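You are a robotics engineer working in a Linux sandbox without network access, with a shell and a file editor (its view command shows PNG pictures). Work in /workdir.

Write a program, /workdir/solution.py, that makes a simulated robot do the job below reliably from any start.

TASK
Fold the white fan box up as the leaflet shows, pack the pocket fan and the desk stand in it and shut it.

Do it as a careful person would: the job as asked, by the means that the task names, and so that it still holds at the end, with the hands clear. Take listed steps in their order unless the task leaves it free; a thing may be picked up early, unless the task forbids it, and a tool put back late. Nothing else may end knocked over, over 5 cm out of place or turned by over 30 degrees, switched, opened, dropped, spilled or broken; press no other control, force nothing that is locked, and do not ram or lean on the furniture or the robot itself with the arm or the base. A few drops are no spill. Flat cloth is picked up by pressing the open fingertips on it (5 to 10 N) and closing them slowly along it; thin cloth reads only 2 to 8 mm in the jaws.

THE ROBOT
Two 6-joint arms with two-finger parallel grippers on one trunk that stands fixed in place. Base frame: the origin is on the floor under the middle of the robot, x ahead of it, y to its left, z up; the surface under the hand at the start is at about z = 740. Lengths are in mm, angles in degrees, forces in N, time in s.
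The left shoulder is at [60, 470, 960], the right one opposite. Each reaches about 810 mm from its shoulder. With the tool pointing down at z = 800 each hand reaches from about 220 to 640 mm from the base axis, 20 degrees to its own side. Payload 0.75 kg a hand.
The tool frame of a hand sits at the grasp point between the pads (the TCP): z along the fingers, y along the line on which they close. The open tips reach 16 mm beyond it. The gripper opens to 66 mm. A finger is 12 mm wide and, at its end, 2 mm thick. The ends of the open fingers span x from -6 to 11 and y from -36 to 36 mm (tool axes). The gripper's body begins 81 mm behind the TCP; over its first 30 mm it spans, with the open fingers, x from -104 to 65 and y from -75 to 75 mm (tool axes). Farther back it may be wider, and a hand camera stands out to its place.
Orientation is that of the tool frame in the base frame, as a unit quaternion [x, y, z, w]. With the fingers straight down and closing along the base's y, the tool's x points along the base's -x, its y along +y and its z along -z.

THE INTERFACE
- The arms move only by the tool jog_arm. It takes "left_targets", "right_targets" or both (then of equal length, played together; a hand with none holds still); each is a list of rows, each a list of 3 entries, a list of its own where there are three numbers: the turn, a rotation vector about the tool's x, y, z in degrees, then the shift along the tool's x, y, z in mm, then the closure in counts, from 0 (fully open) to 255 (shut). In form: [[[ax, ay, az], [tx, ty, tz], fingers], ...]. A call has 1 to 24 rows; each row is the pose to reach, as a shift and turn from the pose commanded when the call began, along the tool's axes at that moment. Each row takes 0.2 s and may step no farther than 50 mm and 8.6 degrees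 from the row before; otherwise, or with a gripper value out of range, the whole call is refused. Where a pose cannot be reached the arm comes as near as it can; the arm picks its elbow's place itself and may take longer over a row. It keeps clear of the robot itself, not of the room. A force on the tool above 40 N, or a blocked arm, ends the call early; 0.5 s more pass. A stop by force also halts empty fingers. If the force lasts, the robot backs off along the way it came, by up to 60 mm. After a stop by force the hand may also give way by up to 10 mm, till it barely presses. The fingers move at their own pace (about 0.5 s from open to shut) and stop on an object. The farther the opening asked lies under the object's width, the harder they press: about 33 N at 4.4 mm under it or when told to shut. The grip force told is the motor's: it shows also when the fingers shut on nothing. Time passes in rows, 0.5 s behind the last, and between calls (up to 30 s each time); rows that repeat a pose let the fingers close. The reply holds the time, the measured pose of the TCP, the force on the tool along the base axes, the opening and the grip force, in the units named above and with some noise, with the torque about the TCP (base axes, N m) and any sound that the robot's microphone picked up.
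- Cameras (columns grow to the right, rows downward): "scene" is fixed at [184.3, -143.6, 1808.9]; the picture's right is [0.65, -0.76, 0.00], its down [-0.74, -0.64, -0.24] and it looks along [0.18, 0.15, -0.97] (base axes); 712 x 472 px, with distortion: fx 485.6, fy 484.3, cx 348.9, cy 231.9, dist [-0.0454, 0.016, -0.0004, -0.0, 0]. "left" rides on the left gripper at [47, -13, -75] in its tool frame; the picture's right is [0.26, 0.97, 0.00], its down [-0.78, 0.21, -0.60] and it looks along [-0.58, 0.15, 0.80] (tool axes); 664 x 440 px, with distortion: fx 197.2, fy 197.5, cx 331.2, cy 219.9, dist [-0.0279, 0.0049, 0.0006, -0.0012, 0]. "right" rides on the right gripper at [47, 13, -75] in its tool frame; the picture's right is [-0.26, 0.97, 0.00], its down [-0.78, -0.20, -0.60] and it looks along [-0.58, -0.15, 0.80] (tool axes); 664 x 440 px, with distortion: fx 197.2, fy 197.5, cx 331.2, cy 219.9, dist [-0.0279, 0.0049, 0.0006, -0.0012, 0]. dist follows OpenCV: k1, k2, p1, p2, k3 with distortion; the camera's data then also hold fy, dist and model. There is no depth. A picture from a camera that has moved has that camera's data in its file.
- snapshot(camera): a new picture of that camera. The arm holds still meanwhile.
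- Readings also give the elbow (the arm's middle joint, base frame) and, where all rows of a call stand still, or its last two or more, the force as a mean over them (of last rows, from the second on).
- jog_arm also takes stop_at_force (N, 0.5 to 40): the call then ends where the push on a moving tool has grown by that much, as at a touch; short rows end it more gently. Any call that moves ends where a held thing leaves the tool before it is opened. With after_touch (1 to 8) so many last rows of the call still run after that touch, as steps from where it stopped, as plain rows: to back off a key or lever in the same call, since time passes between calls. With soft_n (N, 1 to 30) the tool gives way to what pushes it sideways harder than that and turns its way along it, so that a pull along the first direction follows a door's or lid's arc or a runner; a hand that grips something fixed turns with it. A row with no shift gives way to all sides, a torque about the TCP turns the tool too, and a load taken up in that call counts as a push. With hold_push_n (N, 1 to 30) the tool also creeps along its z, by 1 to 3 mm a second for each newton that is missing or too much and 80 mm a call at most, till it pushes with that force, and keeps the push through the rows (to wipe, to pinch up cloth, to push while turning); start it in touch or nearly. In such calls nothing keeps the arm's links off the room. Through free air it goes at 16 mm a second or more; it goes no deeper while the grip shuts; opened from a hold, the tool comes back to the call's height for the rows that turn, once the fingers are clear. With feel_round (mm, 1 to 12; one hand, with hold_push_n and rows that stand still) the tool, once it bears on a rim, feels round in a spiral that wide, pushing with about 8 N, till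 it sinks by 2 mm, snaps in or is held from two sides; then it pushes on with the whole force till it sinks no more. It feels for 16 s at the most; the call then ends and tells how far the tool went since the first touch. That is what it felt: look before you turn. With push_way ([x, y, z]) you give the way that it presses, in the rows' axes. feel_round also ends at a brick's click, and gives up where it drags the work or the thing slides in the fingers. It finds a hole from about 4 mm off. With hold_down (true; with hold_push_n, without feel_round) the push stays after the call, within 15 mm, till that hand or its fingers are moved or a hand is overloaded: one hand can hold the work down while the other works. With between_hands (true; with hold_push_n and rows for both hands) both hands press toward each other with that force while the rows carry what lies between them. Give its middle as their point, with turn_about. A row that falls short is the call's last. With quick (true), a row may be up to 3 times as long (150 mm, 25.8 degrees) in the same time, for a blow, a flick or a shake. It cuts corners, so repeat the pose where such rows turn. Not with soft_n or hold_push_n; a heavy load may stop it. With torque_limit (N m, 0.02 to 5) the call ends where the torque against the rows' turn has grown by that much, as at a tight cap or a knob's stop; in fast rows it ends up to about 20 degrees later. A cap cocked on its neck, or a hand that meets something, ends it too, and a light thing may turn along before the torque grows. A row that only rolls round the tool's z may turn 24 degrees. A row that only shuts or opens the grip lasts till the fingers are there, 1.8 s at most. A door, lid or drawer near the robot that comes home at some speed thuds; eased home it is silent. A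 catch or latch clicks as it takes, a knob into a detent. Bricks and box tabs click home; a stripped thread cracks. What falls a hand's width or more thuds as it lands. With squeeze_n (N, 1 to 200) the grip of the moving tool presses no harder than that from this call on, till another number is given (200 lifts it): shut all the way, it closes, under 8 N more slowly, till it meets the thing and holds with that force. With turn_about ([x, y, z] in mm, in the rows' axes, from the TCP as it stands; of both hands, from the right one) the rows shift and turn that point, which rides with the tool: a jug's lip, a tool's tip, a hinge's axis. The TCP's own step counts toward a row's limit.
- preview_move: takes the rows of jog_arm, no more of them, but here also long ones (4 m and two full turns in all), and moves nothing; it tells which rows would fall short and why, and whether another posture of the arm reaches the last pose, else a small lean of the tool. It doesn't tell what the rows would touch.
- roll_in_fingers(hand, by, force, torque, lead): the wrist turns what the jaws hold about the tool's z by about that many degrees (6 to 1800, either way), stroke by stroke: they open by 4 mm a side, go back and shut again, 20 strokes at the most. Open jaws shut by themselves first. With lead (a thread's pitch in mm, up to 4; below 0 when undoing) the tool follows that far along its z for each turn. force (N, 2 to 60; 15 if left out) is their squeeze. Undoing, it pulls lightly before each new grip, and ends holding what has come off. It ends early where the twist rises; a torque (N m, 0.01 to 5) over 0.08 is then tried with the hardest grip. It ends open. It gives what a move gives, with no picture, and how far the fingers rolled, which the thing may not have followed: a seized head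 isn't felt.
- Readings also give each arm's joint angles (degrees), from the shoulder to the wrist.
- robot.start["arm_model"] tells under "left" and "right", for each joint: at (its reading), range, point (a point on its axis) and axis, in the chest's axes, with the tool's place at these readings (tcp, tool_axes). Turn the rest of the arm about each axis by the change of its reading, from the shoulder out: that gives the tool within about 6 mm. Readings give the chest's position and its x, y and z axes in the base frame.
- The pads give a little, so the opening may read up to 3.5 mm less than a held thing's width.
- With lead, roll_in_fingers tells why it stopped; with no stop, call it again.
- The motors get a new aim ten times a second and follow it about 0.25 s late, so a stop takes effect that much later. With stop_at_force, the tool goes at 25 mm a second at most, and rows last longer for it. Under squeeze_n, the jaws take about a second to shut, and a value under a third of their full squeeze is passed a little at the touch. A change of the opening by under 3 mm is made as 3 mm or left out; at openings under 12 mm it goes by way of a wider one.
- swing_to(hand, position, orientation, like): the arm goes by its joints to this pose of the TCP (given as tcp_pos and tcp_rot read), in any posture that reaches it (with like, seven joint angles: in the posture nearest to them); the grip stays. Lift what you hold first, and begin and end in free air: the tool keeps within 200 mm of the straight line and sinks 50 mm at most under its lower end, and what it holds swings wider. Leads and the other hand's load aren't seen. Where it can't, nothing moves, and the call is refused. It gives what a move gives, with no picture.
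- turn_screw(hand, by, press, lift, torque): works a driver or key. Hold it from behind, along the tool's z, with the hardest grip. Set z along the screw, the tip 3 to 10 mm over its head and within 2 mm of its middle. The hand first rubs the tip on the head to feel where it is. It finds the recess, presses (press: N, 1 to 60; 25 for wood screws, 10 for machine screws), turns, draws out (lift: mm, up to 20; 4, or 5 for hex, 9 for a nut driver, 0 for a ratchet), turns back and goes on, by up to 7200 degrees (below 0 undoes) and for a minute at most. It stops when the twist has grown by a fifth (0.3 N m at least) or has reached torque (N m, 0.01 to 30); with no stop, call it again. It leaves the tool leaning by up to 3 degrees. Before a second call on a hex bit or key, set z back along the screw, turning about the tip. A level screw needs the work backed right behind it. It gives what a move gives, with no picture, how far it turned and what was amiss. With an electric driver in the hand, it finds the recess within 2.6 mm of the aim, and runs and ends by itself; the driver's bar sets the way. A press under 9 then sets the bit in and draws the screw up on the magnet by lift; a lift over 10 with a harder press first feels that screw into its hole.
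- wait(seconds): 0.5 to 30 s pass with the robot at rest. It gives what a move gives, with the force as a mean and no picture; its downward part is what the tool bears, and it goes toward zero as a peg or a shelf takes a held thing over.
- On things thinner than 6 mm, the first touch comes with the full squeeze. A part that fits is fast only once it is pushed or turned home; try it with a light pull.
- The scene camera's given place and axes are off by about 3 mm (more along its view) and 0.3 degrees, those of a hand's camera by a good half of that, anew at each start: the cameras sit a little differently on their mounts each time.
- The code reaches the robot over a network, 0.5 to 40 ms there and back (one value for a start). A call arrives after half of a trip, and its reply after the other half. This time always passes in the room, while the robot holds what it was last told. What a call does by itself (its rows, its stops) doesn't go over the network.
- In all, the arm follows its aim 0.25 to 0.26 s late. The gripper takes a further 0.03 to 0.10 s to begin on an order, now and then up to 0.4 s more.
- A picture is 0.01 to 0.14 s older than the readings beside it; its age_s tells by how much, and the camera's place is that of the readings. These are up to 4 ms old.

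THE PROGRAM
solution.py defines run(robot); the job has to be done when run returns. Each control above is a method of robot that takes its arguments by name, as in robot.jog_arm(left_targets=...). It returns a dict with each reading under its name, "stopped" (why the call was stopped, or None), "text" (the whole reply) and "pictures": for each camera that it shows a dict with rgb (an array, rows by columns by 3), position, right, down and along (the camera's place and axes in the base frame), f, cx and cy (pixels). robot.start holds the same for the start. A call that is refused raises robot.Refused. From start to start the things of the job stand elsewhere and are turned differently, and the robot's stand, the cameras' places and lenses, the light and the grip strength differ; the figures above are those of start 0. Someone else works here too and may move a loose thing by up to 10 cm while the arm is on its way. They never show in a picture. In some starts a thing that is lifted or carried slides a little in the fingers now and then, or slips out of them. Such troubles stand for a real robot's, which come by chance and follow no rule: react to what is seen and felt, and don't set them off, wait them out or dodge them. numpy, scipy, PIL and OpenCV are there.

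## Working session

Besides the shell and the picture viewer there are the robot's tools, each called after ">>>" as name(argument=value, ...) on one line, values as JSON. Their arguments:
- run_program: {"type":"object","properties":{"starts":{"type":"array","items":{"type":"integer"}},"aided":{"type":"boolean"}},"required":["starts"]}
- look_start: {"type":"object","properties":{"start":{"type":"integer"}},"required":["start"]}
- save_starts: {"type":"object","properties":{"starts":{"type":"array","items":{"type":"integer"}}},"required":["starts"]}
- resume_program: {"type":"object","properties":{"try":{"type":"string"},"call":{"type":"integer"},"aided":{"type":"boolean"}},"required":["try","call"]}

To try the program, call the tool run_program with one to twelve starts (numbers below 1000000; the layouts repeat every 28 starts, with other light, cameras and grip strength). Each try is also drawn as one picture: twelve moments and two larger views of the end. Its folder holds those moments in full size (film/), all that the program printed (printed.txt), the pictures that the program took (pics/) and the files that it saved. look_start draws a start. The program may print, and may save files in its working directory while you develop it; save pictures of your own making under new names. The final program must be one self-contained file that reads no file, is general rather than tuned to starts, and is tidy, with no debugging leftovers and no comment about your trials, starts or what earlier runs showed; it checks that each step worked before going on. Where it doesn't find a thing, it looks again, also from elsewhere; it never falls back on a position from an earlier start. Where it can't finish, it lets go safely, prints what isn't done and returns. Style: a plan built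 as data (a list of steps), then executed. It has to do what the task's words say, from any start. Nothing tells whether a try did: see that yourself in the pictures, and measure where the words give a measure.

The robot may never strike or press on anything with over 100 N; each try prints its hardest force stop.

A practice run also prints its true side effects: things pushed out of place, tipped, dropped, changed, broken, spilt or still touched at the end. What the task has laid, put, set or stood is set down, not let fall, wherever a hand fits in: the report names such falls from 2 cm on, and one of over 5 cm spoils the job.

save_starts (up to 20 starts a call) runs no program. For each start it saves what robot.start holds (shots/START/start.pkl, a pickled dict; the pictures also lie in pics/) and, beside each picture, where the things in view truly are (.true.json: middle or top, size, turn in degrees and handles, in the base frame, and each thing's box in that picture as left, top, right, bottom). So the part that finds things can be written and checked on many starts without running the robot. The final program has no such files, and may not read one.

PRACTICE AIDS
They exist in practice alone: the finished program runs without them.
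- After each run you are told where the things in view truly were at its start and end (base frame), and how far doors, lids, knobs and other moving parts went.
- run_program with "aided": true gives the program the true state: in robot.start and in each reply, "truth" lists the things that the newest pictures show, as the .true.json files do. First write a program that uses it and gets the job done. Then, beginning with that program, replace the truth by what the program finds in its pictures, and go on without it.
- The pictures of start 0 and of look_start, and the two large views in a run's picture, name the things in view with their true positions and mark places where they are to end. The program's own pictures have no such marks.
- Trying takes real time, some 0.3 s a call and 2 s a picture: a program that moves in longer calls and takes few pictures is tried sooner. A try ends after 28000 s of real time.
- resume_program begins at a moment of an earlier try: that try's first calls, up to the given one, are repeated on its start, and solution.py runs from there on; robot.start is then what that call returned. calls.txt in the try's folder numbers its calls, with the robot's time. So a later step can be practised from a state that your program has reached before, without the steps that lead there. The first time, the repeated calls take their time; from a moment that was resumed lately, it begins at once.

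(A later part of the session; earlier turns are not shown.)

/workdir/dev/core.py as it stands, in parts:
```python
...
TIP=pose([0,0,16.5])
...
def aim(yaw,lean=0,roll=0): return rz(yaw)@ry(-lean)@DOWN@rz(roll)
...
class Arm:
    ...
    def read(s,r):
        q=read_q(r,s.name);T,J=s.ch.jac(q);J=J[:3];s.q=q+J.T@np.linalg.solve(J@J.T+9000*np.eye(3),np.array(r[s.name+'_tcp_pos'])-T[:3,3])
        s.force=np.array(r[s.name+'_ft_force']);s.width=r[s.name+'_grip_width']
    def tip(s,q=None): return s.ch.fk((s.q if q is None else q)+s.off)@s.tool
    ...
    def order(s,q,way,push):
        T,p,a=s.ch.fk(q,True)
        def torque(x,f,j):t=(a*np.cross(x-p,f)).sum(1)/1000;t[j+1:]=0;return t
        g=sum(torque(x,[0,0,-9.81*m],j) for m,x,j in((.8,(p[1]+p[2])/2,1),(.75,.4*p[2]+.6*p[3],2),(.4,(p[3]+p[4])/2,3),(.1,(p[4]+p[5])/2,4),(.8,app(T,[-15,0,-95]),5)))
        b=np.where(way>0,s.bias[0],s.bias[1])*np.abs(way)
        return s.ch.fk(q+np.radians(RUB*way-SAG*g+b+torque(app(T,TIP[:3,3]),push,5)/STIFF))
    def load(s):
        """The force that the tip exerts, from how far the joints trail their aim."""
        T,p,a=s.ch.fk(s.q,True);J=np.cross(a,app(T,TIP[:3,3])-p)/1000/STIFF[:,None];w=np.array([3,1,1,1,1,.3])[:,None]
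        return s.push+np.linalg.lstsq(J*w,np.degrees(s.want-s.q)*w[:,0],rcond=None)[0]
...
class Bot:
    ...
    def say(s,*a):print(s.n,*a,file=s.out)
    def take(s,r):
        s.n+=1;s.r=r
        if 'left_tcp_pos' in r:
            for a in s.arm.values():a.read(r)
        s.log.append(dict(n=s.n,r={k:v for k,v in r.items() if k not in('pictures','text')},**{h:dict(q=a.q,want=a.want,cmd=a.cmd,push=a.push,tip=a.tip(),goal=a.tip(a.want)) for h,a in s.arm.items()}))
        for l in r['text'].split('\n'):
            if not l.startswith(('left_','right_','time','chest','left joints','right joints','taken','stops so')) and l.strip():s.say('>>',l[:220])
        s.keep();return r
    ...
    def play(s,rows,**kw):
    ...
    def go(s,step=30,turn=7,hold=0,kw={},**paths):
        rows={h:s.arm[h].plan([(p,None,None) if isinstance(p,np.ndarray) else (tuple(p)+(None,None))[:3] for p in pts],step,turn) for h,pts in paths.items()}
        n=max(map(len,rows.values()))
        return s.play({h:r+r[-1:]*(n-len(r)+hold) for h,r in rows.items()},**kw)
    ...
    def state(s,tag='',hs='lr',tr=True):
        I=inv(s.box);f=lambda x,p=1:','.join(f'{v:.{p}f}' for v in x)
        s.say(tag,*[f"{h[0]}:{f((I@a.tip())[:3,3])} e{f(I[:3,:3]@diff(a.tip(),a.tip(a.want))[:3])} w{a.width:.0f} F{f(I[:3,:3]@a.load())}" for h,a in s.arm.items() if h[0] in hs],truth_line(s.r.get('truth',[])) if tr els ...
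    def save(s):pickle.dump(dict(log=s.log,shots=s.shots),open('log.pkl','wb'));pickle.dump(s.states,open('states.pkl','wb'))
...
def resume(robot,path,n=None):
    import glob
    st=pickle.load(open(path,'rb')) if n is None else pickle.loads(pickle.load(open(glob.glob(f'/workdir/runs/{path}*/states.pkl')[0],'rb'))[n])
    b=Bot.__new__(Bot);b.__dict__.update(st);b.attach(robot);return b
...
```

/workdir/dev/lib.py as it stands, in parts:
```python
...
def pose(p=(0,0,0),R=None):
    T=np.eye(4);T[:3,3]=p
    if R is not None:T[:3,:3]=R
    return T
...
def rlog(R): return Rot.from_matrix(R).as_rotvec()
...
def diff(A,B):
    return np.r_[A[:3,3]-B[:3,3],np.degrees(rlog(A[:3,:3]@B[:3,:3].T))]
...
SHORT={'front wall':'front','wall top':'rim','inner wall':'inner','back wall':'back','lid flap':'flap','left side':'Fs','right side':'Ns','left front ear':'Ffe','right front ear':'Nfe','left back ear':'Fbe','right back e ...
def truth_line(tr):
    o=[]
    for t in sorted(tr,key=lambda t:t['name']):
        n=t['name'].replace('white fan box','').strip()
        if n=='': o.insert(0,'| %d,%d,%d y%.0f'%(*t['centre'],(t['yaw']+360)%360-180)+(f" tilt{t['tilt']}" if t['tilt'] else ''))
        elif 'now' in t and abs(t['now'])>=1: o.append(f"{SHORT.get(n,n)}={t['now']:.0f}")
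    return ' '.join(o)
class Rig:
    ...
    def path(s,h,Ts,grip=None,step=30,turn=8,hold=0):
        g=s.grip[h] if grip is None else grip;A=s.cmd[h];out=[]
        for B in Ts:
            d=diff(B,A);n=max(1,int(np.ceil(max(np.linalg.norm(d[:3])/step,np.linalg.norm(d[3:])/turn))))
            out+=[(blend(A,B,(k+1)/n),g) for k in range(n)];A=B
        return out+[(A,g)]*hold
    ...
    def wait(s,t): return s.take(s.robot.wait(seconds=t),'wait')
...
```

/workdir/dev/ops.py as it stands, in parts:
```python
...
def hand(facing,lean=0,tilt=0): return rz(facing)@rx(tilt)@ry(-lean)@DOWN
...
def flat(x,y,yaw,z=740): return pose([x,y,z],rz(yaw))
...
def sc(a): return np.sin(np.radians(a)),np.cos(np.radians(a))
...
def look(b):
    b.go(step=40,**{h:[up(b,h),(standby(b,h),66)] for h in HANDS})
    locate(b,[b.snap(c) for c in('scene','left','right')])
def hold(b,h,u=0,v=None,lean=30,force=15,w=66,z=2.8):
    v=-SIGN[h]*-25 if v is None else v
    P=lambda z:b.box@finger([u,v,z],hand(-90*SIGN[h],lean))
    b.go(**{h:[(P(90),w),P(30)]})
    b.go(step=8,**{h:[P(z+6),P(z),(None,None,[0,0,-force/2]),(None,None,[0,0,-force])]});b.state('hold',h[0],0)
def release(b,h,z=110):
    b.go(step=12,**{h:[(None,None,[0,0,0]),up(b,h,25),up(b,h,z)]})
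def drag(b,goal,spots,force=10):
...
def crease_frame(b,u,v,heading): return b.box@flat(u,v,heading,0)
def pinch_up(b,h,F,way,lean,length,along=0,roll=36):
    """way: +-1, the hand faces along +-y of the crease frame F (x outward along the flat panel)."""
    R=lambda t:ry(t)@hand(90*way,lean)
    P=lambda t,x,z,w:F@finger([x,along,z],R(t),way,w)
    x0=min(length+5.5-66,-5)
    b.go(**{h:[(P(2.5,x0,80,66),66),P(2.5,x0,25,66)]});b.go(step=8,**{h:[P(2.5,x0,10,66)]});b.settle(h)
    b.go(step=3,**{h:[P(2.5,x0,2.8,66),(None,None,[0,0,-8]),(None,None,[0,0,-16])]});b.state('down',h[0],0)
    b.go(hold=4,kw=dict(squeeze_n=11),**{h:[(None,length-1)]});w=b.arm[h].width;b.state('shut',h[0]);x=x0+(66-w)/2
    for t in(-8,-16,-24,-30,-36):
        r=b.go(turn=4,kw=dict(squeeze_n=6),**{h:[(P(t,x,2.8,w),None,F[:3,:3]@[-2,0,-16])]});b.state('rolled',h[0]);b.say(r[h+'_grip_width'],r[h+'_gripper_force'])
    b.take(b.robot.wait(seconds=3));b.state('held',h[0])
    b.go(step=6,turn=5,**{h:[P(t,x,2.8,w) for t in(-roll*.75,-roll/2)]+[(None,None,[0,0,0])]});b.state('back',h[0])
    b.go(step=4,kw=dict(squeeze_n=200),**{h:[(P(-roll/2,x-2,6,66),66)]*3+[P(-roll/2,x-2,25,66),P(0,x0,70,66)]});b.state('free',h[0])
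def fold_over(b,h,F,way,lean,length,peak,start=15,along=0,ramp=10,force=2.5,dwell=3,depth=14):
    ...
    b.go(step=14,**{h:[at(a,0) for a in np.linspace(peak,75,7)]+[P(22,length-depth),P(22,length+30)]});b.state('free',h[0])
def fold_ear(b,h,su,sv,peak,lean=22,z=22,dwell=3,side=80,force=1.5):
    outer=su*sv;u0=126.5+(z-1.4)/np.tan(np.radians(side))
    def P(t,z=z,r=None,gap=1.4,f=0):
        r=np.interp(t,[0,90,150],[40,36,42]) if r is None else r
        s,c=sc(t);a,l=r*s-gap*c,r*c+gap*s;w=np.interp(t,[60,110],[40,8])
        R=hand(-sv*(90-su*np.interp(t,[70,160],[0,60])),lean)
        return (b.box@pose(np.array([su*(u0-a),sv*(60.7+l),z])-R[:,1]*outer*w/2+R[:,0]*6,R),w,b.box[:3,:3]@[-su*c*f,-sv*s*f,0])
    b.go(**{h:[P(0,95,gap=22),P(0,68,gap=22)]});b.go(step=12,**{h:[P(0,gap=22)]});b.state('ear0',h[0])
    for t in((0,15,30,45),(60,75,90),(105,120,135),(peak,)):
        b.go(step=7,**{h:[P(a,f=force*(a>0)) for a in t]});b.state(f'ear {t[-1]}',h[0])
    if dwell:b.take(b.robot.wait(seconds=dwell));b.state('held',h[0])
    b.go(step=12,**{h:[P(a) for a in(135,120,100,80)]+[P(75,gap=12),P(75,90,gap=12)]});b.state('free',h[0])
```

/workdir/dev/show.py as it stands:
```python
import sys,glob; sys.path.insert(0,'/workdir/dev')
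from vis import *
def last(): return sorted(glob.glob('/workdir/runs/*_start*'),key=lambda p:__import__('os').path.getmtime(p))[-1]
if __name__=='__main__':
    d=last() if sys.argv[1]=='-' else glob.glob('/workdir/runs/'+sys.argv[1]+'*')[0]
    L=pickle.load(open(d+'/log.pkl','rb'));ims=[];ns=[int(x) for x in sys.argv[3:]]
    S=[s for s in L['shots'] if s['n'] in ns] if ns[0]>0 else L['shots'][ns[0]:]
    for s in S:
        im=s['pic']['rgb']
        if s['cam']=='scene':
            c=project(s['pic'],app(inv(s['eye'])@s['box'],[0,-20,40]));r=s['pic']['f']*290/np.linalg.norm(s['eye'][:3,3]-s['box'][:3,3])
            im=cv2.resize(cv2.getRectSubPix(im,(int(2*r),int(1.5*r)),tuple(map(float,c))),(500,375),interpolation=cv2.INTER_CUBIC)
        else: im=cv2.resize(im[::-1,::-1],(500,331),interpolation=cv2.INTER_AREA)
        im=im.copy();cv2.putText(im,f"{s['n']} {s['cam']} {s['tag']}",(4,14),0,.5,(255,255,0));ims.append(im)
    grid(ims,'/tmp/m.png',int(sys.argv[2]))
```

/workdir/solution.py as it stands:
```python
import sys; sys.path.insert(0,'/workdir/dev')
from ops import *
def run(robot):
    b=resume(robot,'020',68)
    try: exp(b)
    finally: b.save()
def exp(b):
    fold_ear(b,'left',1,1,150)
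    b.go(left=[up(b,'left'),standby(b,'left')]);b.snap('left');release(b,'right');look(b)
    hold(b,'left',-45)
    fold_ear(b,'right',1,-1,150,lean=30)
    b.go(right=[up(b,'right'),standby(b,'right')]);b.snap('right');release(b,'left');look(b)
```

```bash
cd /workdir; cat > dev/jl.py <<'E'
import sys,glob; sys.path.insert(0,'/workdir/dev')
from show import *
L=pickle.load(open(last()+'/log.pkl','rb'));h={'l':'left','r':'right'}[sys.argv[1]]
for e in L['log']:
    if int(sys.argv[2])<=e['n']<=int(sys.argv[3]):
        print(e['n'],np.degrees(e[h]['q']),'err',np.degrees(e[h]['q']-e[h]['want']),diff(e[h]['tip'],e[h]['goal']))
E
export OMP_NUM_THREADS=1; python3 dev/jl.py l 70 76; python3 dev/jl.py r 87 93; python3 -c "
import pickle,numpy as np
c=pickle.load(open('/workdir/shots/21/start.pkl','rb'))['arm_model']['left']
for k in c: print(k,c[k])"
```

```text
70 [ 29.8  41.9  85.9  28.   46.1 -84.8] err [ 0.2  0.1  0.2  0.3 -0.2  0.1] [-2.  -1.2 -1.6 -0.1  0.3  0.2]
71 [ 33.   36.1  97.2  30.7  39.8 -85. ] err [-0.5 -0.2  0.2  0.2 -0.1  0.3] [ 2.   2.9  0.9 -0.1  0.1  0.9]
72 [ 38.1  35.9  98.   28.2  33.3 -66. ] err [-0.2 -0.   0.4  0.1  0.3  0.7] [-2.4  2.8 -1.6  0.2  0.8  0.7]
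73 [ 46.3  37.1  95.2   6.9  25.1 -13.1] err [ 0.8 -0.  -0.2  0.6  0.  -0.4] [-5.3 -6.7  1.  -0.3  0.1 -0.8]
74 [48.3 38.4 92.2 -3.5 26.2  7.5] err [ 0.7 -0.2  0.   0.4 -0.3 -0.2] [-4.6 -6.4  2.5 -0.5 -0.1 -0.6]
75 [48.4 38.6 91.8 -3.6 26.3  7.5] err [ 0.8 -0.1 -0.3  0.3 -0.2 -0.2] [-3.6 -7.5  2.5 -0.5 -0.3 -0.7]
76 [ 34.9  27.9  96.1  25.5  46.2 -74.4] err [ 0.1 -0.  -0.  -0.  -0.  -0. ] [-0.2 -0.9  0.3 -0.  -0.1 -0.1]
87 [ 38.3  43.6  85.4  37.8  34.9 -72.1] err [-0.2 -0.   0.1  0.  -0.2 -0. ] [ 2.  -1.3  0.3  0.1 -0.1 -0.3]
88 [ 43.4  40.6  91.9  39.9  30.  -70.3] err [-0.5  0.   0.2  0.5  0.1 -0.4] [ 2.6 -3.3 -0.5  0.1  0.2 -0.4]
89 [ 48.9  42.4  88.4  26.4  24.  -41.6] err [ 0.1  0.1  0.   1.3  0.  -0.9] [-2.2  1.6 -1.   0.3  0.4  0.1]
90 [ 56.8  47.   78.2 -20.7  28.2  33.8] err [ 0.9 -0.2  0.  -0.6 -0.6  0.6] [-5.6  7.3  3.1  0.6 -0.5  0.9]
91 [ 58.2  50.3  71.2 -26.4  35.4  48.2] err [ 0.6 -0.1 -0.1 -0.1 -0.4  0.3] [-4.4  6.7  3.1  0.7 -0.3  0.6]
92 [ 58.2  50.5  71.  -26.5  35.5  48.2] err [ 0.6 -0.  -0.3 -0.2 -0.3  0.3] [-3.8  7.1  3.1  0.7 -0.4  0.6]
93 [ 45.2  32.9  90.6  29.5  35.2 -54.7] err [-0.1  0.   0.2  0.8 -0.2 -0.7] [-0.   0.  -0.6  0.3  0.1 -0. ]
at [18.15, 13.99, 0.0, 88.07, 0.0, 78.97, 17.99]
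range [[-175.0, 175.0], [-104.0, 70.0], [0.0, 0.0], [2.0, 178.0], [-175.0, 175.0], [-105.0, 126.0], [-175.0, 175.0]]
point [[60.0, 470.0, -48.0], [60.0, 470.0, 0.0], [60.0, 470.0, 0.0], [183.8, 429.4, 276.7], [369.7, 368.5, 234.9], [462.6, 338.0, 214.0], [460.8, 338.6, 109.3]]
axis [[0.0, 0.0, -1.0], [0.3115, 0.9502, 0.0], [0.0, 0.0, 0.0], [0.3115, 0.9502, 0.0], [-0.9293, 0.3047, 0.2089], [0.3115, 0.9502, -0.0001], [0.0171, -0.0056, 0.9998]]
slides [False, False, False, False, False, False, False]
tcp [459.2, 339.1, 14.3]
tool_axes [[-0.9999, 0.0019, 0.0163], [0.002, 1.0, 0.0055], [-0.0163, 0.0056, -0.9999]]
```

```bash
cd /workdir; python3 dev/jl.py r 70 76; python3 - <<'E'
s=open('dev/ops.py').read()
i=s.index('def fold_ear')
s=s[:i]+'''def reach(b,h,n,limit=8,tol=1.,tries=4):
    """Pushes harder along n (base axes) till the tip has got to its aim."""
    a=b.arm[h];n=np.array(n,float)/np.linalg.norm(n)
    for _ in range(tries):
        e=n@(a.tip(a.want)-a.tip())[:3,3];f=min(limit-n@a.push,.7*e)
        if e<tol or f<.2:break
        a.push=a.push+f*n;a.way=np.sign(np.round(np.degrees(a.ch.ik(pose(3*n)@a.ch.fk(a.want),a.want)[0]-a.want),1))
        b.play({h:[(a.order(a.want,a.way,a.push),a.grip)]})
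def fold_ear(b,h,su,sv,peak,lean=22,z=20,dwell=3,side=80,force=2,r=40):
    outer=su*sv;u0=126.5+(z-1.4)/np.tan(np.radians(side))
    def P(t,z=z,gap=1.4,f=0):
        s,c=sc(t);a,l=r*s-gap*c,r*c+gap*s;w=np.interp(t,[0,45],[44,34])
        R=hand(-sv*(90-su*np.interp(t,[70,160],[0,55])),lean)
        return (b.box@pose(np.array([su*(u0-a),sv*(60.7+l),z])-R[:,1]*outer*w/2+R[:,0]*6,R),w,b.box[:3,:3]@[-su*c*f,-sv*s*f,0])
    b.go(**{h:[P(0,95,gap=22),P(0,68,gap=22)]});b.go(step=12,**{h:[P(0,gap=22)]});b.state('ear0',h[0])
    for t in((0,15,30,45),(60,75,90),(105,120,135),(peak,)):
        b.go(step=7,**{h:[P(a,f=force*(a>0)) for a in t]});b.state(f'ear {t[-1]}')
    reach(b,h,b.arm[h].push);b.state('reached')
    if dwell:b.take(b.robot.wait(seconds=dwell));b.state('held',h[0])
    b.go(step=12,**{h:[P(a) for a in(135,120,100,80)]});b.state('back',h[0])
    b.go(step=12,**{h:[P(75,gap=12),P(75,90,gap=12)]});b.state('free',h[0])
'''
open('dev/ops.py','w').write(s)
E
sed -i "s/^    fold_ear(b,'left',1,1,150)/    release(b,'right',40);hold(b,'right',-50,force=22)\n&/; s/hold(b,'left',-45)/hold(b,'left',-50,force=22)/" solution.py
```

```text
70 [ 60.5  43.8  88.4  31.8  23.8 -51.1] err [-0.   0.3 -0.6  0.6  0.  -0.8] [ 1.1  2.9  0.7  0.4 -0.1  0.3]
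71 [ 60.5  43.8  88.4  31.8  23.8 -51.1] err [-0.   0.3 -0.6  0.6  0.  -0.8] [ 1.1  2.9  0.7  0.4 -0.1  0.3]
72 [ 60.4  43.9  88.4  31.8  23.8 -50.9] err [-0.1  0.3 -0.6  0.6  0.  -0.6] [ 1.7  2.7  0.6  0.4 -0.   0. ]
73 [ 60.1  43.9  88.4  31.8  23.7 -50.6] err [-0.5  0.3 -0.6  0.6 -0.  -0.3] [ 5.1  1.3  0.7  0.5  0.1 -0.6]
74 [ 60.1  43.9  88.4  31.8  23.7 -50.6] err [-0.5  0.3 -0.6  0.6 -0.  -0.3] [ 5.1  1.3  0.7  0.5  0.1 -0.6]
75 [ 60.1  43.9  88.3  31.8  23.7 -50.7] err [-0.5  0.3 -0.6  0.6 -0.1 -0.4] [ 5.2  1.4  0.7  0.5 -0.  -0.5]
76 [ 60.1  43.9  88.3  31.8  23.7 -50.7] err [-0.5  0.3 -0.6  0.6 -0.1 -0.4] [ 5.2  1.4  0.7  0.5 -0.  -0.5]
```

>>> resume_program(try="020_start21", call=68, aided=true)

```text
start 21: the program ran to its end; ended at 165 s after 37 calls; force stops 0; side effects: none; picture: runs/024_start21/film.png
truly, at the start (base frame, mm): white fan box middle [393.0, 94.0, 741.0], turned -178.0 degrees; pocket fan middle [329.0, 394.0, 751.0], turned 43.0 degrees; white fan box inside top [393.0, 93.0, 743.0], turned -178.0 degrees; desk stand middle [471.0, -259.0, 748.0], turned -125.0 degrees; white fan box inner wall middle [388.0, 244.0, 741.0], turned to -0.0 degrees (shut 90.0, open 0.0); white fan box wall top middle [389.0, 215.0, 741.0], turned to -0.0 degrees (shut 90.0, open 0.0); white fan box front wall middle [390.0, 185.0, 741.0], turned to -0.0 degrees (shut 90.0, open 0.0); white fan box left front ear middle [543.0, 189.0, 741.0], turned to -0.0 degrees (shut 90.0, open 0.0); white fan box right back ear middle [243.0, -1.0, 741.0], turned to 0.0 degrees (shut 90.0, open 0.0); white fan box right lid wing middle [258.0, -90.0, 741.0], turned to 0.0 degrees (shut 90.0, open 0.0); white fan box back wall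 middle [396.0, 4.0, 741.0], turned to -0.0 degrees (shut 90.0, open 0.0); white fan box right side middle [240.0, 89.0, 741.0], turned to 0.0 degrees (shut 90.0, open 0.0); white fan box lid middle [399.0, -82.0, 741.0], turned to -0.0 degrees (shut 90.0, open 0.0); white fan box left side middle [546.0, 99.0, 741.0], turned to 0.0 degrees (shut 90.0, open 0.0); white fan box lid flap middle [402.0, -163.0, 741.0], turned to -0.0 degrees (shut 90.0, open 0.0); white fan box right front ear middle [237.0, 179.0, 741.0], turned to -0.0 degrees (shut 90.0, open 0.0)
truly, at the end (base frame, mm): white fan box middle [333.0, 66.0, 742.0], turned 174.0 degrees; pocket fan middle [329.0, 394.0, 751.0], turned 43.0 degrees; white fan box inside top [333.0, 64.0, 743.0], turned 174.0 degrees; desk stand middle [471.0, -259.0, 748.0], turned -125.0 degrees; white fan box lid middle [315.0, -109.0, 742.0], turned to 0.0 degrees (shut 90.0, open 0.0); white fan box inner wall middle [349.0, 215.0, 742.0], turned to 0.0 degrees (shut 90.0, open 0.0); white fan box wall top middle [345.0, 186.0, 742.0], turned to -0.0 degrees (shut 90.0, open 0.0); white fan box back wall middle [324.0, -24.0, 742.0], turned to -0.0 degrees (shut 90.0, open 0.0); white fan box lid flap middle [306.0, -190.0, 742.0], turned to -0.0 degrees (shut 90.0, open 0.0); white fan box front wall middle [342.0, 156.0, 742.0], turned to 0.0 degrees (shut 90.0, open 0.0); white fan box left back ear middle [432.0, -9.0, 775.0], turned to 83.6 degrees (shut 90.0, open 0.0); white fan box left front ear middle [445.0, 118.0, 775.0], turned to 85.4 degrees (shut 90.0, open 0.0); white fan box right lid wing middle [174.0, -98.0, 742.0], turned to 0.0 degrees (shut 90.0, open 0.0); white fan box left lid wing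 middle [455.0, -127.0, 742.0], turned to 0.0 degrees (shut 90.0, open 0.0); white fan box right back ear middle [172.0, -8.0, 742.0], turned to 0.0 degrees (shut 90.0, open 0.0); white fan box right front ear middle [190.0, 171.0, 742.0], turned to 0.0 degrees (shut 90.0, open 0.0)
truly, parts that move: white fan box inner wall turns from 90 (shut) to 0 (open) degrees: -0 at the start, -0 to -0 on the way, 0 at the end; white fan box wall top turns from 90 (shut) to 0 (open) degrees: -0 at the start, -0 to -0 on the way, -0 at the end; white fan box front wall turns from 90 (shut) to 0 (open) degrees: -0 at the start, -0 to -0 on the way, 0 at the end; white fan box left front ear turns from 90 (shut) to 0 (open) degrees: -0 at the start, -1 to 150.5 on the way, 85.4 at the end; white fan box right back ear turns from 90 (shut) to 0 (open) degrees: 0 at the start, 0 to 0 on the way, 0 at the end; white fan box right lid wing turns from 90 (shut) to 0 (open) degrees: 0 at the start, 0 to 0 on the way, 0 at the end; white fan box back wall turns from 90 (shut) to 0 (open) degrees: -0 at the start, -0 to -0 on the way, -0 at the end; white fan box right side turns from 90 (shut) to 0 (open) degrees: 0 at the start, 0 to 0 on the way, 0 at the end
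```

```bash
cd /workdir; dev/o 2 -4
```

```text
runs/024_start21
71 hold r:-48.7,-18.5,6.1 e1.3,1.3,0.3 w66 F-1.1,-2.9,-19.9 
73 ear0 l:129.3,107.3,17.0 e-0.5,1.1,-0.7 w44 F-1.3,0.4,0.8 | 332,67,741 y-6 Fbe=-1 Ffe=-1 Fs=80
74 ear 45 l:88.4,97.9,18.3 e2.9,2.3,0.5 w34 F-2.7,-3.4,-0.8 r:-48.7,-18.3,6.1 e1.3,1.5,0.3 w66 F-1.6,-4.0,-19.5 | 332,67,741 y-6 Fbe=-1 Ffe=40 Fs=85
75 ear 90 l:72.7,62.8,17.8 e0.8,-1.1,0.1 w34 F-2.0,-0.1,1.6 r:-48.7,-18.3,6.1 e1.3,1.5,0.3 w66 F-1.6,-4.0,-19.5 | 332,67,741 y-6 Fbe=-1 Ffe=94 Fs=80
76 ear 135 l:86.3,25.5,19.3 e2.5,-1.3,1.5 w34 F-1.5,1.0,1.6 r:-48.7,-18.3,6.1 e1.3,1.5,0.3 w66 F-1.6,-4.0,-19.5 | 332,67,741 y-6 Fbe=-1 Ffe=137 Fs=74
77 ear 150 l:94.8,16.7,18.9 e1.6,-1.0,1.1 w34 F-0.3,0.6,1.0 r:-48.7,-18.2,6.1 e1.3,1.6,0.3 w66 F-1.6,-4.3,-19.3 | 332,67,741 y-6 Fbe=-1 Ffe=150 Fs=73
77 reached l:94.8,16.7,18.9 e1.6,-1.0,1.1 w34 F-0.3,0.6,1.0 r:-48.7,-18.2,6.1 e1.3,1.6,0.3 w66 F-1.6,-4.3,-19.3 | 332,67,741 y-6 Fbe=-1 Ffe=150 Fs=73
78 held l:95.5,16.1,18.9 e2.3,-1.5,1.2 w34 F-1.5,1.7,2.1 | 332,67,741 y-6 Fbe=-1 Ffe=150 Fs=73
79 back l:71.3,71.1,16.7 e-1.8,-1.7,-1.0 w34 F0.1,2.1,1.9 | 332,68,741 y-6 Fbe=-1 Ffe=86 Fs=73
80 free l:76.2,87.0,88.5 e-0.8,-0.3,0.7 w34 F1.1,-0.2,-0.9 | 332,68,741 y-6 Fbe=-1 Ffe=85 Fs=73
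87 locate 3 3 [0.5 4.2 0.3] res [1.8 1.6 1.7] box [331.3  68.7] -5.7 | 332,68,742 y-6 Fbe=-1 Ffe=85
89 hold l:-49.2,19.4,6.3 e0.8,-0.4,0.5 w66 F-1.9,2.1,-21.2 
91 ear0 r:129.5,-105.5,16.2 e-0.3,0.4,-0.8 w44 F-0.4,-0.9,1.1 | 333,66,741 y-6 Fbe=-1 Ffe=85 Fs=73
92 ear 45 l:-49.2,19.2,6.2 e0.8,-0.6,0.4 w66 F-1.1,1.3,-21.3 r:88.2,-96.3,16.9 e2.7,-1.1,-0.1 w33 F-3.9,0.4,0.8 | 333,66,741 y-6 Fbe=39 Ffe=85 Fs=83
93 ear 90 l:-49.2,19.2,6.2 e0.8,-0.6,0.4 w66 F-1.1,0.9,-21.5 r:73.8,-63.5,18.0 e1.7,0.1,1.0 w33 F-2.8,-0.6,0.2 | 333,66,741 y-6 Fbe=88 Ffe=85 Fs=81
94 ear 135 l:-49.1,19.2,6.2 e0.9,-0.6,0.4 w66 F-1.2,1.0,-21.5 r:85.9,-25.6,19.1 e1.8,1.0,2.1 w33 F0.6,0.7,-0.5 | 333,66,741 y-6 Fbe=133 Ffe=85 Fs=75
95 ear 150 l:-49.1,19.2,6.2 e0.9,-0.6,0.4 w66 F-1.2,1.0,-21.5 r:95.2,-16.4,18.2 e1.7,0.9,1.2 w33 F-1.1,-2.5,1.9 | 333,66,741 y-6 Fbe=147 Ffe=85 Fs=74
95 reached l:-49.1,19.2,6.2 e0.9,-0.6,0.4 w66 F-1.2,1.0,-21.5 r:95.2,-16.4,18.2 e1.7,0.9,1.2 w33 F-1.1,-2.5,1.9 | 333,66,741 y-6 Fbe=147 Ffe=85 Fs=74
96 held r:95.5,-15.8,18.6 e2.1,1.6,1.6 w33 F-1.5,-3.3,2.2 | 333,66,741 y-6 Fbe=148 Ffe=85 Fs=73
97 back r:72.6,-72.4,16.5 e-0.6,-0.0,-0.5 w33 F-0.2,-1.5,1.2 | 333,66,741 y-6 Fbe=84 Ffe=85 Fs=73
98 free r:77.0,-85.3,86.9 e0.0,1.6,-0.1 w33 F-1.5,-2.7,1.0 | 333,66,741 y-6 Fbe=84 Ffe=85 Fs=73
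105 locate 3 3 [ 0.8 -1.8  0.2] res [1.1 1.4 1.3] box [331.9  66.8] -5.5 | 333,66,742 y-6 Fbe=84 Ffe=85
```

```bash
cd /workdir
cat > solution.py <<'E'
import sys; sys.path.insert(0,'/workdir/dev')
from ops import *
def run(robot):
    b=resume(robot,'024',105)
    try: exp(b)
    finally: b.save()
def exp(b):
    drag(b,flat(405,10,-10),dict(left=(0,165),right=(0,-265)));look(b)
    pinch_up(b,'left',crease_frame(b,-126.5,0,180),1,0,53.2,along=-45);look(b)
    hold(b,'right',50,force=22)
    fold_over(b,'left',crease_frame(b,-126.5,0,180),1,15,53.2,145,along=-35,ramp=6,start=8,dwell=12)
    fold_ear(b,'left',-1,1,152,side=85)
    release(b,'right');look(b)
    hold(b,'left',50,force=22)
    fold_ear(b,'right',-1,-1,152)
    release(b,'left');look(b)
E
```

```text
(no output)
```

>>> resume_program(try="024_start21", call=105, aided=true)

```text
start 21: the program crashed; ended at 183 s after 14 calls; force stops 0; side effects: none; picture: runs/025_start21/film.png
truly, at the start (base frame, mm): white fan box middle [393.0, 94.0, 741.0], turned -178.0 degrees; pocket fan middle [329.0, 394.0, 751.0], turned 43.0 degrees; white fan box inside top [393.0, 93.0, 743.0], turned -178.0 degrees; desk stand middle [471.0, -259.0, 748.0], turned -125.0 degrees; white fan box inner wall middle [388.0, 244.0, 741.0], turned to -0.0 degrees (shut 90.0, open 0.0); white fan box wall top middle [389.0, 215.0, 741.0], turned to -0.0 degrees (shut 90.0, open 0.0); white fan box front wall middle [390.0, 185.0, 741.0], turned to -0.0 degrees (shut 90.0, open 0.0); white fan box left front ear middle [543.0, 189.0, 741.0], turned to -0.0 degrees (shut 90.0, open 0.0); white fan box right back ear middle [243.0, -1.0, 741.0], turned to 0.0 degrees (shut 90.0, open 0.0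); white fan box right lid wing middle [258.0, -90.0, 741.0], turned to 0.0 degrees (shut 90.0, open 0.0); white fan box back wall middle [396.0, 4.0, 741.0], turned to -0.0 degrees (shut 90.0, open 0.0); white fan box right side middle [240.0, 89.0, 741.0], turned to 0.0 degrees (shut 90.0, open 0.0); white fan box lid middle [399.0, -82.0, 741.0], turned to -0.0 degrees (shut 90.0, open 0.0); white fan box left side middle [546.0, 99.0, 741.0], turned to 0.0 degrees (shut 90.0, open 0.0); white fan box lid flap middle [402.0, -163.0, 741.0], turned to -0.0 degrees (shut 90.0, open 0.0); white fan box right front ear middle [237.0, 179.0, 741.0], turned to -0.0 degrees (shut 90.0, open 0.0)
truly, at the end (base frame, mm): white fan box middle [400.0, 17.0, 742.0], turned 171.0 degrees; pocket fan middle [329.0, 394.0, 751.0], turned 43.0 degrees; white fan box inside top [399.0, 15.0, 743.0], turned 171.0 degrees; desk stand middle [487.0, -269.0, 748.0], turned -123.0 degrees; white fan box right front ear middle [263.0, 130.0, 742.0], turned to 0.0 degrees (shut 90.0, open 0.0); white fan box right side middle [249.0, 42.0, 742.0], turned to 0.0 degrees (shut 90.0, open 0.0); white fan box lid middle [371.0, -157.0, 741.0], turned to 0.0 degrees (shut 90.0, open 0.0); white fan box right back ear middle [234.0, -47.0, 742.0], turned to 0.0 degrees (shut 90.0, open 0.0); white fan box lid flap middle [358.0, -237.0, 742.0], turned to -0.0 degrees (shut 90.0, open 0.0); white fan box front wall middle [414.0, 106.0, 742.0], turned to 0.0 degrees (shut 90.0, open 0.0); white fan box back wall middle [385.0, -73.0, 742.0], turned to -0.0 degrees (shut 90.0, open 0.0); white fan box wall top middle [419.0, 136.0, 742.0], turned to -0.0 degrees (shut 90.0, open 0.0); white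 fan box left back ear middle [494.0, -64.0, 775.0], turned to 83.3 degrees (shut 90.0, open 0.0); white fan box inner wall middle [424.0, 165.0, 741.0], turned to 0.0 degrees (shut 90.0, open 0.0); white fan box left lid wing middle [510.0, -183.0, 742.0], turned to 0.0 degrees (shut 90.0, open 0.0); white fan box right lid wing middle [231.0, -137.0, 742.0], turned to 0.0 degrees (shut 90.0, open 0.0)
truly, parts that move: white fan box inner wall turns from 90 (shut) to 0 (open) degrees: -0 at the start, -0 to -0 on the way, 0 at the end; white fan box wall top turns from 90 (shut) to 0 (open) degrees: -0 at the start, -0 to -0 on the way, -0 at the end; white fan box front wall turns from 90 (shut) to 0 (open) degrees: -0 at the start, -0 to -0 on the way, 0 at the end; white fan box left front ear turns from 90 (shut) to 0 (open) degrees: -0 at the start, -1 to 150.5 on the way, 85.2 at the end; white fan box right back ear turns from 90 (shut) to 0 (open) degrees: 0 at the start, 0 to 0 on the way, 0 at the end; white fan box right lid wing turns from 90 (shut) to 0 (open) degrees: 0 at the start, 0 to 0 on the way, 0 at the end; white fan box back wall turns from 90 (shut) to 0 (open) degrees: -0 at the start, -0 to -0 on the way, -0 at the end; white fan box right side turns from 90 (shut) to 0 (open) degrees: 0 at the start, 0 to 0 on the way, 0 at the end
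Traceback (most recent call last):
  File "solution.py", line 5, in run
    try: exp(b)
         ~~~^^^
  File "solution.py", line 9, in exp
    pinch_up(b,'left',crease_frame(b,-126.5,0,180),1,0,53.2,along=-45);look(b)
    ~~~~~~~~^^^^^^^^^^^^^^^^^^^^^^^^^^^^^^^^^^^^^^^^^^^^^^^^^^^^^^^^^^
  File "/workdir/dev/ops.py", line 55, in pinch_up
    b.go(step=3,**{h:[P(2.5,x0,2.8,66),(None,None,[0,0,-8]),(None,None,[0,0,-16])]});b.state('down',h[0],0)
    ~~~~^^^^^^^^^^^^^^^^^^^^^^^^^^^^^^^^^^^^^^^^^^^^^^^^^^^^^^^^^^^^^^^^^^^^^^^^^^^^
  File "/workdir/dev/core.py", line 84, in go
    return s.play({h:r+r[-1:]*(n-len(r)+hold) for h,r in rows.items()},**kw)
           ~~~~~~^^^^^^^^^^^^^^^^^^^^^^^^^^^^^^^^^^^^^^^^^^^^^^^^^^^^^^^^^^^
  File "/workdir/dev/core.py", line 79, in play
    if 'out of reach' in r['text']:raise RuntimeError('out of reach')
                                   ^^^^^^^^^^^^^^^^^^^^^^^^^^^^^^^^^^
RuntimeError: out of reach
```

```bash
cd /workdir; dev/o 3 -3 | grep -v '^[0-9]* [0-9.]* [0-9.]*$' | sed 's/ Fbe=8. Ffe=8. Fs=7.//'
```

```text
runs/025_start21
107 hold l:-0.7,160.0,2.9 e-0.7,0.9,-0.9 w20 F-1.0,-0.3,-8.8 r:-2.3,-261.1,3.4 e-2.3,-2.0,-0.4 w20 F2.2,1.7,-12.1 
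108 dragged l:96.0,110.2,2.8 e4.9,2.6,-1.0 w20 F0.8,-3.7,-6.2 r:55.4,-303.1,3.4 e-4.3,6.3,-0.5 w20 F10.8,-13.4,-4.9 | 400,17,742 y-9
109 eased l:96.0,110.2,2.7 e4.9,2.7,-1.1 w20 F-5.8,0.1,-6.3 r:55.5,-303.1,3.3 e-4.2,6.4,-0.5 w20 F4.4,-7.8,-5.5 | 400,17,742 y-9
110 up l:1.5,159.5,109.6 e1.5,0.5,-0.4 w20 F-2.0,0.3,0.9 r:1.2,-257.8,111.9 e1.2,1.2,1.9 w20 F-0.3,0.2,-2.5 | 400,17,742 y-9
114 locate 3 3 [-7.3  7.2  1. ] res [1.4 1.4 1.5] box [399.   18.4] -9.0 | 400,17,742 y-9 Fbe=83 Ffe=85
119 >> left hand out of reach, approached as far as the arm can: row 2 (row 2: the arm would meet the robot's body; short by 4.0 mm and 0.0 degrees)
```

```bash
cd /workdir; cat > solution.py <<'E'
import sys; sys.path.insert(0,'/workdir/dev')
from ops import *
def run(robot):
    b=resume(robot,'025',114)
    try: exp(b)
    finally: b.save()
def ok(b,h,T):
    a=b.arm[h];C=T@inv(TIP);D=inv(a.cmd)@C
    r=b.robot.preview_move(**{h+'_targets':[[np.degrees(rlog(D[:3,:3])).tolist(),D[:3,3].tolist(),0]]})
    return r['text']
def exp(b):
    b.say(ok(b,'left',pose([330,80,730],hand(-90))));b.say(ok(b,'left',pose([230,80,730],hand(-90))))
    good=lambda T:'body' not in ok(b,'left',T)
    for name,R,z in(('-90',hand(-90),730),('-90',hand(-90),742),('-90',hand(-90),748),('-90',hand(-90),754),('-110',hand(-110),730),('-90 l20',hand(-90,20),742),('0',hand(0),742),('180',hand(180),742)):
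        lo,hi=190,320
        for _ in range(6):
            m=(lo+hi)/2
            if good(pose([m,80,z],R)):hi=m
            else:lo=m
        b.say(name,z,hi)
E
cat dev/leaf.py; python3 - <<'E'
import json,glob,numpy as np
for s in range(28):
    t=json.load(open(glob.glob(f'/workdir/shots/{s}/pics/*scene.true.json')[0]))
    t=t if isinstance(t,list) else t.get('things',t)
    T={x['name']:x for x in t};f=lambda n:'%4d %4d %4d'%(*T[n]['centre'][:2],(T[n]['yaw']+(360 if 'box' in n else 180))%360-180) if n in T else '-'
    print(s,'box',f('white fan box'),'fan',f('pocket fan'),'stand',f('desk stand'),[k for k in T if 'box' not in k and k not in('pocket fan','desk stand')])
E
```

```text
import sys; sys.path.insert(0,'/workdir/dev')
from vis import *
import glob
best=[]
for d in sorted(glob.glob('shots/*')):
    s=pickle.load(open(d+'/start.pkl','rb'))
    print(d,list(s['pictures'].keys())); break
L=pickle.load(open('runs/003_start3/log.pkl','rb')) if glob.glob('runs/003_start3/log.pkl') else None
print(glob.glob('runs/003_start3/*'),glob.glob('runs/003_start3/pics/*'))
0 box  358   27  -25 fan  408  374  -42 stand  502 -345 -103 []
1 box  415  -42   -2 fan  498  366  101 stand  467 -378    8 []
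2 box  375  -26   13 fan  323  261 -120 stand  457 -394   88 []
3 box  313   -4   -7 fan  412  351  -97 stand  410 -344 -180 ['leaflet']
4 box  406   70   -8 fan  342  328  158 stand  384 -337   35 []
5 box  393   70   -8 fan  554  352  129 stand  405 -326  -73 []
6 box  390   84    4 fan  424  479   21 stand  328 -264   -4 []
7 box  398   30  -25 fan  339  436   62 stand  518 -313  -59 []
8 box  402  -68    8 fan  485  255 -135 stand  445 -427 -100 []
9 box  360  101   -8 fan  337  494  -70 stand  287 -284    5 []
10 box  415  102  -11 fan  430  436  -28 stand  379 -247   49 []
11 box  346   77   21 fan  369  431  -66 stand  326 -314  -51 []
12 box  364  -69   14 fan  417  321 -161 stand  325 -441  179 []
13 box  311   88    2 fan  387  384  178 stand  432 -239   55 ['leaflet']
14 box  364  -93   -9 fan  349  266  -75 stand  295 -491 -172 []
15 box  397  -40   -4 fan  479  234 -149 stand  344 -408   71 []
16 box  391 -114    9 fan  446  211   -7 stand  584 -444    8 []
17 box  320   18   14 fan  363  432    5 stand  279 -333   45 []
18 box  392   46  -23 fan  364  386   12 stand  379 -304  -30 []
19 box  420  -34  -14 fan  429  339 -102 stand  354 -409  -20 []
20 box  460   93   -2 fan  526  389  -54 stand  445 -369  -51 []
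21 box  393   94    2 fan  329  394   43 stand  471 -259 -125 []
22 box  445   54  -13 fan  448  418   18 stand  614 -264  168 []
23 box  365   71  -19 fan  458  481   44 stand  254 -334 -101 []
24 box  372  142   -2 fan  439  398   20 stand  363 -226 -158 []
25 box  361   31   29 fan  391  262 -177 stand  436 -385 -117 []
26 box  351  115   -8 fan  359  373   18 stand  255 -240  155 []
27 box  391  -27   19 fan  373  242   13 stand  337 -467  166 []
```

>>> resume_program(try="025_start21", call=114)

```text
start 21: the program ran to its end; ended at 179 s after 50 calls; force stops 0; side effects: none; picture: runs/026_start21/film.png
truly, at the start (base frame, mm): white fan box middle [393.0, 94.0, 741.0], turned -178.0 degrees; pocket fan middle [329.0, 394.0, 751.0], turned 43.0 degrees; white fan box inside top [393.0, 93.0, 743.0], turned -178.0 degrees; desk stand middle [471.0, -259.0, 748.0], turned -125.0 degrees; white fan box inner wall middle [388.0, 244.0, 741.0], turned to -0.0 degrees (shut 90.0, open 0.0); white fan box wall top middle [389.0, 215.0, 741.0], turned to -0.0 degrees (shut 90.0, open 0.0); white fan box front wall middle [390.0, 185.0, 741.0], turned to -0.0 degrees (shut 90.0, open 0.0); white fan box left front ear middle [543.0, 189.0, 741.0], turned to -0.0 degrees (shut 90.0, open 0.0); white fan box right back ear middle [243.0, -1.0, 741.0], turned to 0.0 degrees (shut 90.0, open 0.0); white fan box right lid wing middle [258.0, -90.0, 741.0], turned to 0.0 degrees (shut 90.0, open 0.0); white fan box back wall middle [396.0, 4.0, 741.0], turned to -0.0 degrees (shut 90.0, open 0.0); white fan box right side middle [240.0, 89.0, 741.0], turned to 0.0 degrees (shut 90.0, open 0.0); white fan box lid middle [399.0, -82.0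, 741.0], turned to -0.0 degrees (shut 90.0, open 0.0); white fan box left side middle [546.0, 99.0, 741.0], turned to 0.0 degrees (shut 90.0, open 0.0); white fan box lid flap middle [402.0, -163.0, 741.0], turned to -0.0 degrees (shut 90.0, open 0.0); white fan box right front ear middle [237.0, 179.0, 741.0], turned to -0.0 degrees (shut 90.0, open 0.0)
truly, at the end (base frame, mm): white fan box middle [400.0, 17.0, 742.0], turned 171.0 degrees; pocket fan middle [329.0, 394.0, 751.0], turned 43.0 degrees; white fan box inside top [399.0, 15.0, 743.0], turned 171.0 degrees; desk stand middle [487.0, -269.0, 748.0], turned -123.0 degrees; white fan box lid middle [371.0, -157.0, 741.0], turned to 0.0 degrees (shut 90.0, open 0.0); white fan box inner wall middle [424.0, 165.0, 741.0], turned to 0.0 degrees (shut 90.0, open 0.0); white fan box wall top middle [419.0, 136.0, 742.0], turned to -0.0 degrees (shut 90.0, open 0.0); white fan box front wall middle [414.0, 106.0, 742.0], turned to 0.0 degrees (shut 90.0, open 0.0); white fan box lid flap middle [358.0, -237.0, 742.0], turned to -0.0 degrees (shut 90.0, open 0.0); white fan box back wall middle [385.0, -73.0, 742.0], turned to -0.0 degrees (shut 90.0, open 0.0); white fan box left front ear middle [515.0, 62.0, 775.0], turned to 85.2 degrees (shut 90.0, open 0.0); white fan box left back ear middle [494.0, -64.0, 775.0], turned to 83.3 degrees (shut 90.0, open 0.0); white fan box left lid wing middle [510.0, -183.0, 742.0], turned to 0.0 degrees (shut 90.0, open 0.0); white fan box right lid wing middle [231.0, -137.0, 742.0], turned to 0.0 degrees (shut 90.0, open 0.0); white fan box right front ear middle [263.0, 130.0, 742.0], turned to 0.0 degrees (shut 90.0, open 0.0); white fan box right back ear middle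 [234.0, -47.0, 742.0], turned to 0.0 degrees (shut 90.0, open 0.0)
truly, parts that move: white fan box inner wall turns from 90 (shut) to 0 (open) degrees: -0 at the start, -0 to -0 on the way, 0 at the end; white fan box wall top turns from 90 (shut) to 0 (open) degrees: -0 at the start, -0 to -0 on the way, -0 at the end; white fan box front wall turns from 90 (shut) to 0 (open) degrees: -0 at the start, -0 to -0 on the way, 0 at the end; white fan box left front ear turns from 90 (shut) to 0 (open) degrees: -0 at the start, -0 to 85.4 on the way, 85.2 at the end; white fan box right back ear turns from 90 (shut) to 0 (open) degrees: 0 at the start, 0 to 0 on the way, 0 at the end; white fan box right lid wing turns from 90 (shut) to 0 (open) degrees: 0 at the start, 0 to 0 on the way, 0 at the end; white fan box back wall turns from 90 (shut) to 0 (open) degrees: -0 at the start, -0 to -0 on the way, -0 at the end; white fan box right side turns from 90 (shut) to 0 (open) degrees: 0 at the start, 0 to 0 on the way, 0 at the end
```

```bash
cd /workdir; dev/o
```

```text
runs/026_start21
114 every row is in reach
114 left hand would fall short: row 1 (row 1: the arm would meet the robot's body; short by 29.0 mm and 2.0 degrees; no clear posture reaches the last pose from here; it does with the tool turned by [0.0, 15.0, 0.0] degrees about the base axes)
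114 -90 730 250.9375
114 -90 742 252.96875
114 -90 748 236.71875
114 -90 754 236.71875
114 -110 730 252.96875
114 -90 l20 742 252.96875
114 0 742 236.71875
114 180 742 204.21875
```

```bash
cd /workdir
python3 - <<'E'
s=open('/workdir/dev/ops.py').read()
s=s.replace(""";b.state('rolled',h[0]);b.say(r[h+'_grip_width'],r[h+'_gripper_force'])""","")
open('/workdir/dev/ops.py','w').write(s)
s=open('/workdir/dev/lib.py').read()
s=s.replace("def truth_line(tr):\n    o=[]","SEEN={}\ndef truth_line(tr):\n    o=[]").replace("""elif 'now' in t and abs(t['now'])>=1: o.append(f"{SHORT.get(n,n)}={t['now']:.0f}")""","""elif 'now' in t and abs(t['now']-SEEN.get(n,0))>=1.5: o.append(f"{SHORT.get(n,n)}={t['now']:.0f}");SEEN[n]=t['now']""")
open('/workdir/dev/lib.py','w').write(s)
E
cat > solution.py <<'E'
import sys; sys.path.insert(0,'/workdir/dev')
from ops import *
def run(robot):
    b=resume(robot,'025',114)
    try: exp(b)
    finally: b.save()
def exp(b):
    drag(b,flat(418,15,-10),dict(left=(0,165),right=(0,-265)));look(b)
    pinch_up(b,'left',crease_frame(b,-126.5,0,180),1,0,53.2,along=-45);look(b)
    hold(b,'right',50,force=22)
    fold_over(b,'left',crease_frame(b,-126.5,0,180),1,15,53.2,145,along=-35,ramp=6,start=8,dwell=12)
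    fold_ear(b,'left',-1,1,152,side=85)
    release(b,'right');look(b)
    hold(b,'left',50,force=22)
    fold_ear(b,'right',-1,-1,152)
    release(b,'left');look(b)
E
```

```text
(no output)
```

>>> resume_program(try="025_start21", call=114, aided=true)

```text
start 21: the program ran to its end; ended at 297 s after 63 calls; force stops 0; side effects: none; picture: runs/027_start21/film.png
truly, at the start (base frame, mm): white fan box middle [393.0, 94.0, 741.0], turned -178.0 degrees; pocket fan middle [329.0, 394.0, 751.0], turned 43.0 degrees; white fan box inside top [393.0, 93.0, 743.0], turned -178.0 degrees; desk stand middle [471.0, -259.0, 748.0], turned -125.0 degrees; white fan box inner wall middle [388.0, 244.0, 741.0], turned to -0.0 degrees (shut 90.0, open 0.0); white fan box wall top middle [389.0, 215.0, 741.0], turned to -0.0 degrees (shut 90.0, open 0.0); white fan box front wall middle [390.0, 185.0, 741.0], turned to -0.0 degrees (shut 90.0, open 0.0); white fan box left front ear middle [543.0, 189.0, 741.0], turned to -0.0 degrees (shut 90.0, open 0.0); white fan box right back ear middle [243.0, -1.0, 741.0], turned to 0.0 degrees (shut 90.0, open 0.0); white fan box right lid wing middle [258.0, -90.0, 741.0], turned to 0.0 degrees (shut 90.0, open 0.0); white fan box back wall middle [396.0, 4.0, 741.0], turned to -0.0 degrees (shut 90.0, open 0.0); white fan box right side middle [240.0, 89.0, 741.0], turned to 0.0 degrees (shut 90.0, open 0.0); white fan box lid middle [399.0, -82.0, 741.0], turned to -0.0 degrees (shut 90.0, open 0.0); white fan box left side middle [546.0, 99.0, 741.0], turned to 0.0 degrees (shut 90.0, open 0.0); white fan box lid flap middle [402.0, -163.0, 741.0], turned to -0.0 degrees (shut 90.0, open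 0.0); white fan box right front ear middle [237.0, 179.0, 741.0], turned to -0.0 degrees (shut 90.0, open 0.0)
truly, at the end (base frame, mm): white fan box middle [416.0, 23.0, 742.0], turned 170.0 degrees; pocket fan middle [329.0, 394.0, 751.0], turned 43.0 degrees; white fan box inside top [416.0, 21.0, 743.0], turned 170.0 degrees; desk stand middle [499.0, -271.0, 748.0], turned -126.0 degrees; white fan box lid middle [387.0, -151.0, 742.0], turned to 0.0 degrees (shut 90.0, open 0.0); white fan box inner wall middle [442.0, 170.0, 742.0], turned to 0.0 degrees (shut 90.0, open 0.0); white fan box wall top middle [437.0, 142.0, 742.0], turned to -0.0 degrees (shut 90.0, open 0.0); white fan box back wall middle [401.0, -67.0, 742.0], turned to -0.0 degrees (shut 90.0, open 0.0); white fan box lid flap middle [373.0, -231.0, 742.0], turned to -0.0 degrees (shut 90.0, open 0.0); white fan box front wall middle [432.0, 112.0, 742.0], turned to 0.4 degrees (shut 90.0, open 0.0); white fan box left back ear middle [508.0, -66.0, 773.0], turned to 66.7 degrees (shut 90.0, open 0.0); white fan box left front ear middle [532.0, 76.0, 773.0], turned to 68.0 degrees (shut 90.0, open 0.0); white fan box right back ear middle [303.0, -22.0, 774.0], turned to 85.5 degrees (shut 90.0, open 0.0); white fan box right front ear middle [324.0, 102.0, 774.0], turned to 85.3 degrees (shut 90.0, open 0.0); white fan box left lid wing middle [526.0, -178.0, 742.0], turned to 0.0 degrees (shut 90.0, open 0.0); white fan box right lid wing middle [247.0, -130.0, 742.0], turned to 0.0 degrees (shut 90.0, open 0.0)
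truly, parts that move: white fan box inner wall turns from 90 (shut) to 0 (open) degrees: -0 at the start, -0 to -0 on the way, 0 at the end; white fan box wall top turns from 90 (shut) to 0 (open) degrees: -0 at the start, -0 to -0 on the way, -0 at the end; white fan box front wall turns from 90 (shut) to 0 (open) degrees: -0 at the start, -0 to 0.4 on the way, 0.4 at the end; white fan box left front ear turns from 90 (shut) to 0 (open) degrees: -0 at the start, -0 to 85.2 on the way, 68 at the end; white fan box right back ear turns from 90 (shut) to 0 (open) degrees: 0 at the start, -14.1 to 150.1 on the way, 85.5 at the end; white fan box right lid wing turns from 90 (shut) to 0 (open) degrees: 0 at the start, 0 to 0 on the way, 0 at the end; white fan box back wall turns from 90 (shut) to 0 (open) degrees: -0 at the start, -0 to -0 on the way, -0 at the end; white fan box right side turns from 90 (shut) to 0 (open) degrees: 0 at the start, 0 to 141.4 on the way, 76.8 at the end
```

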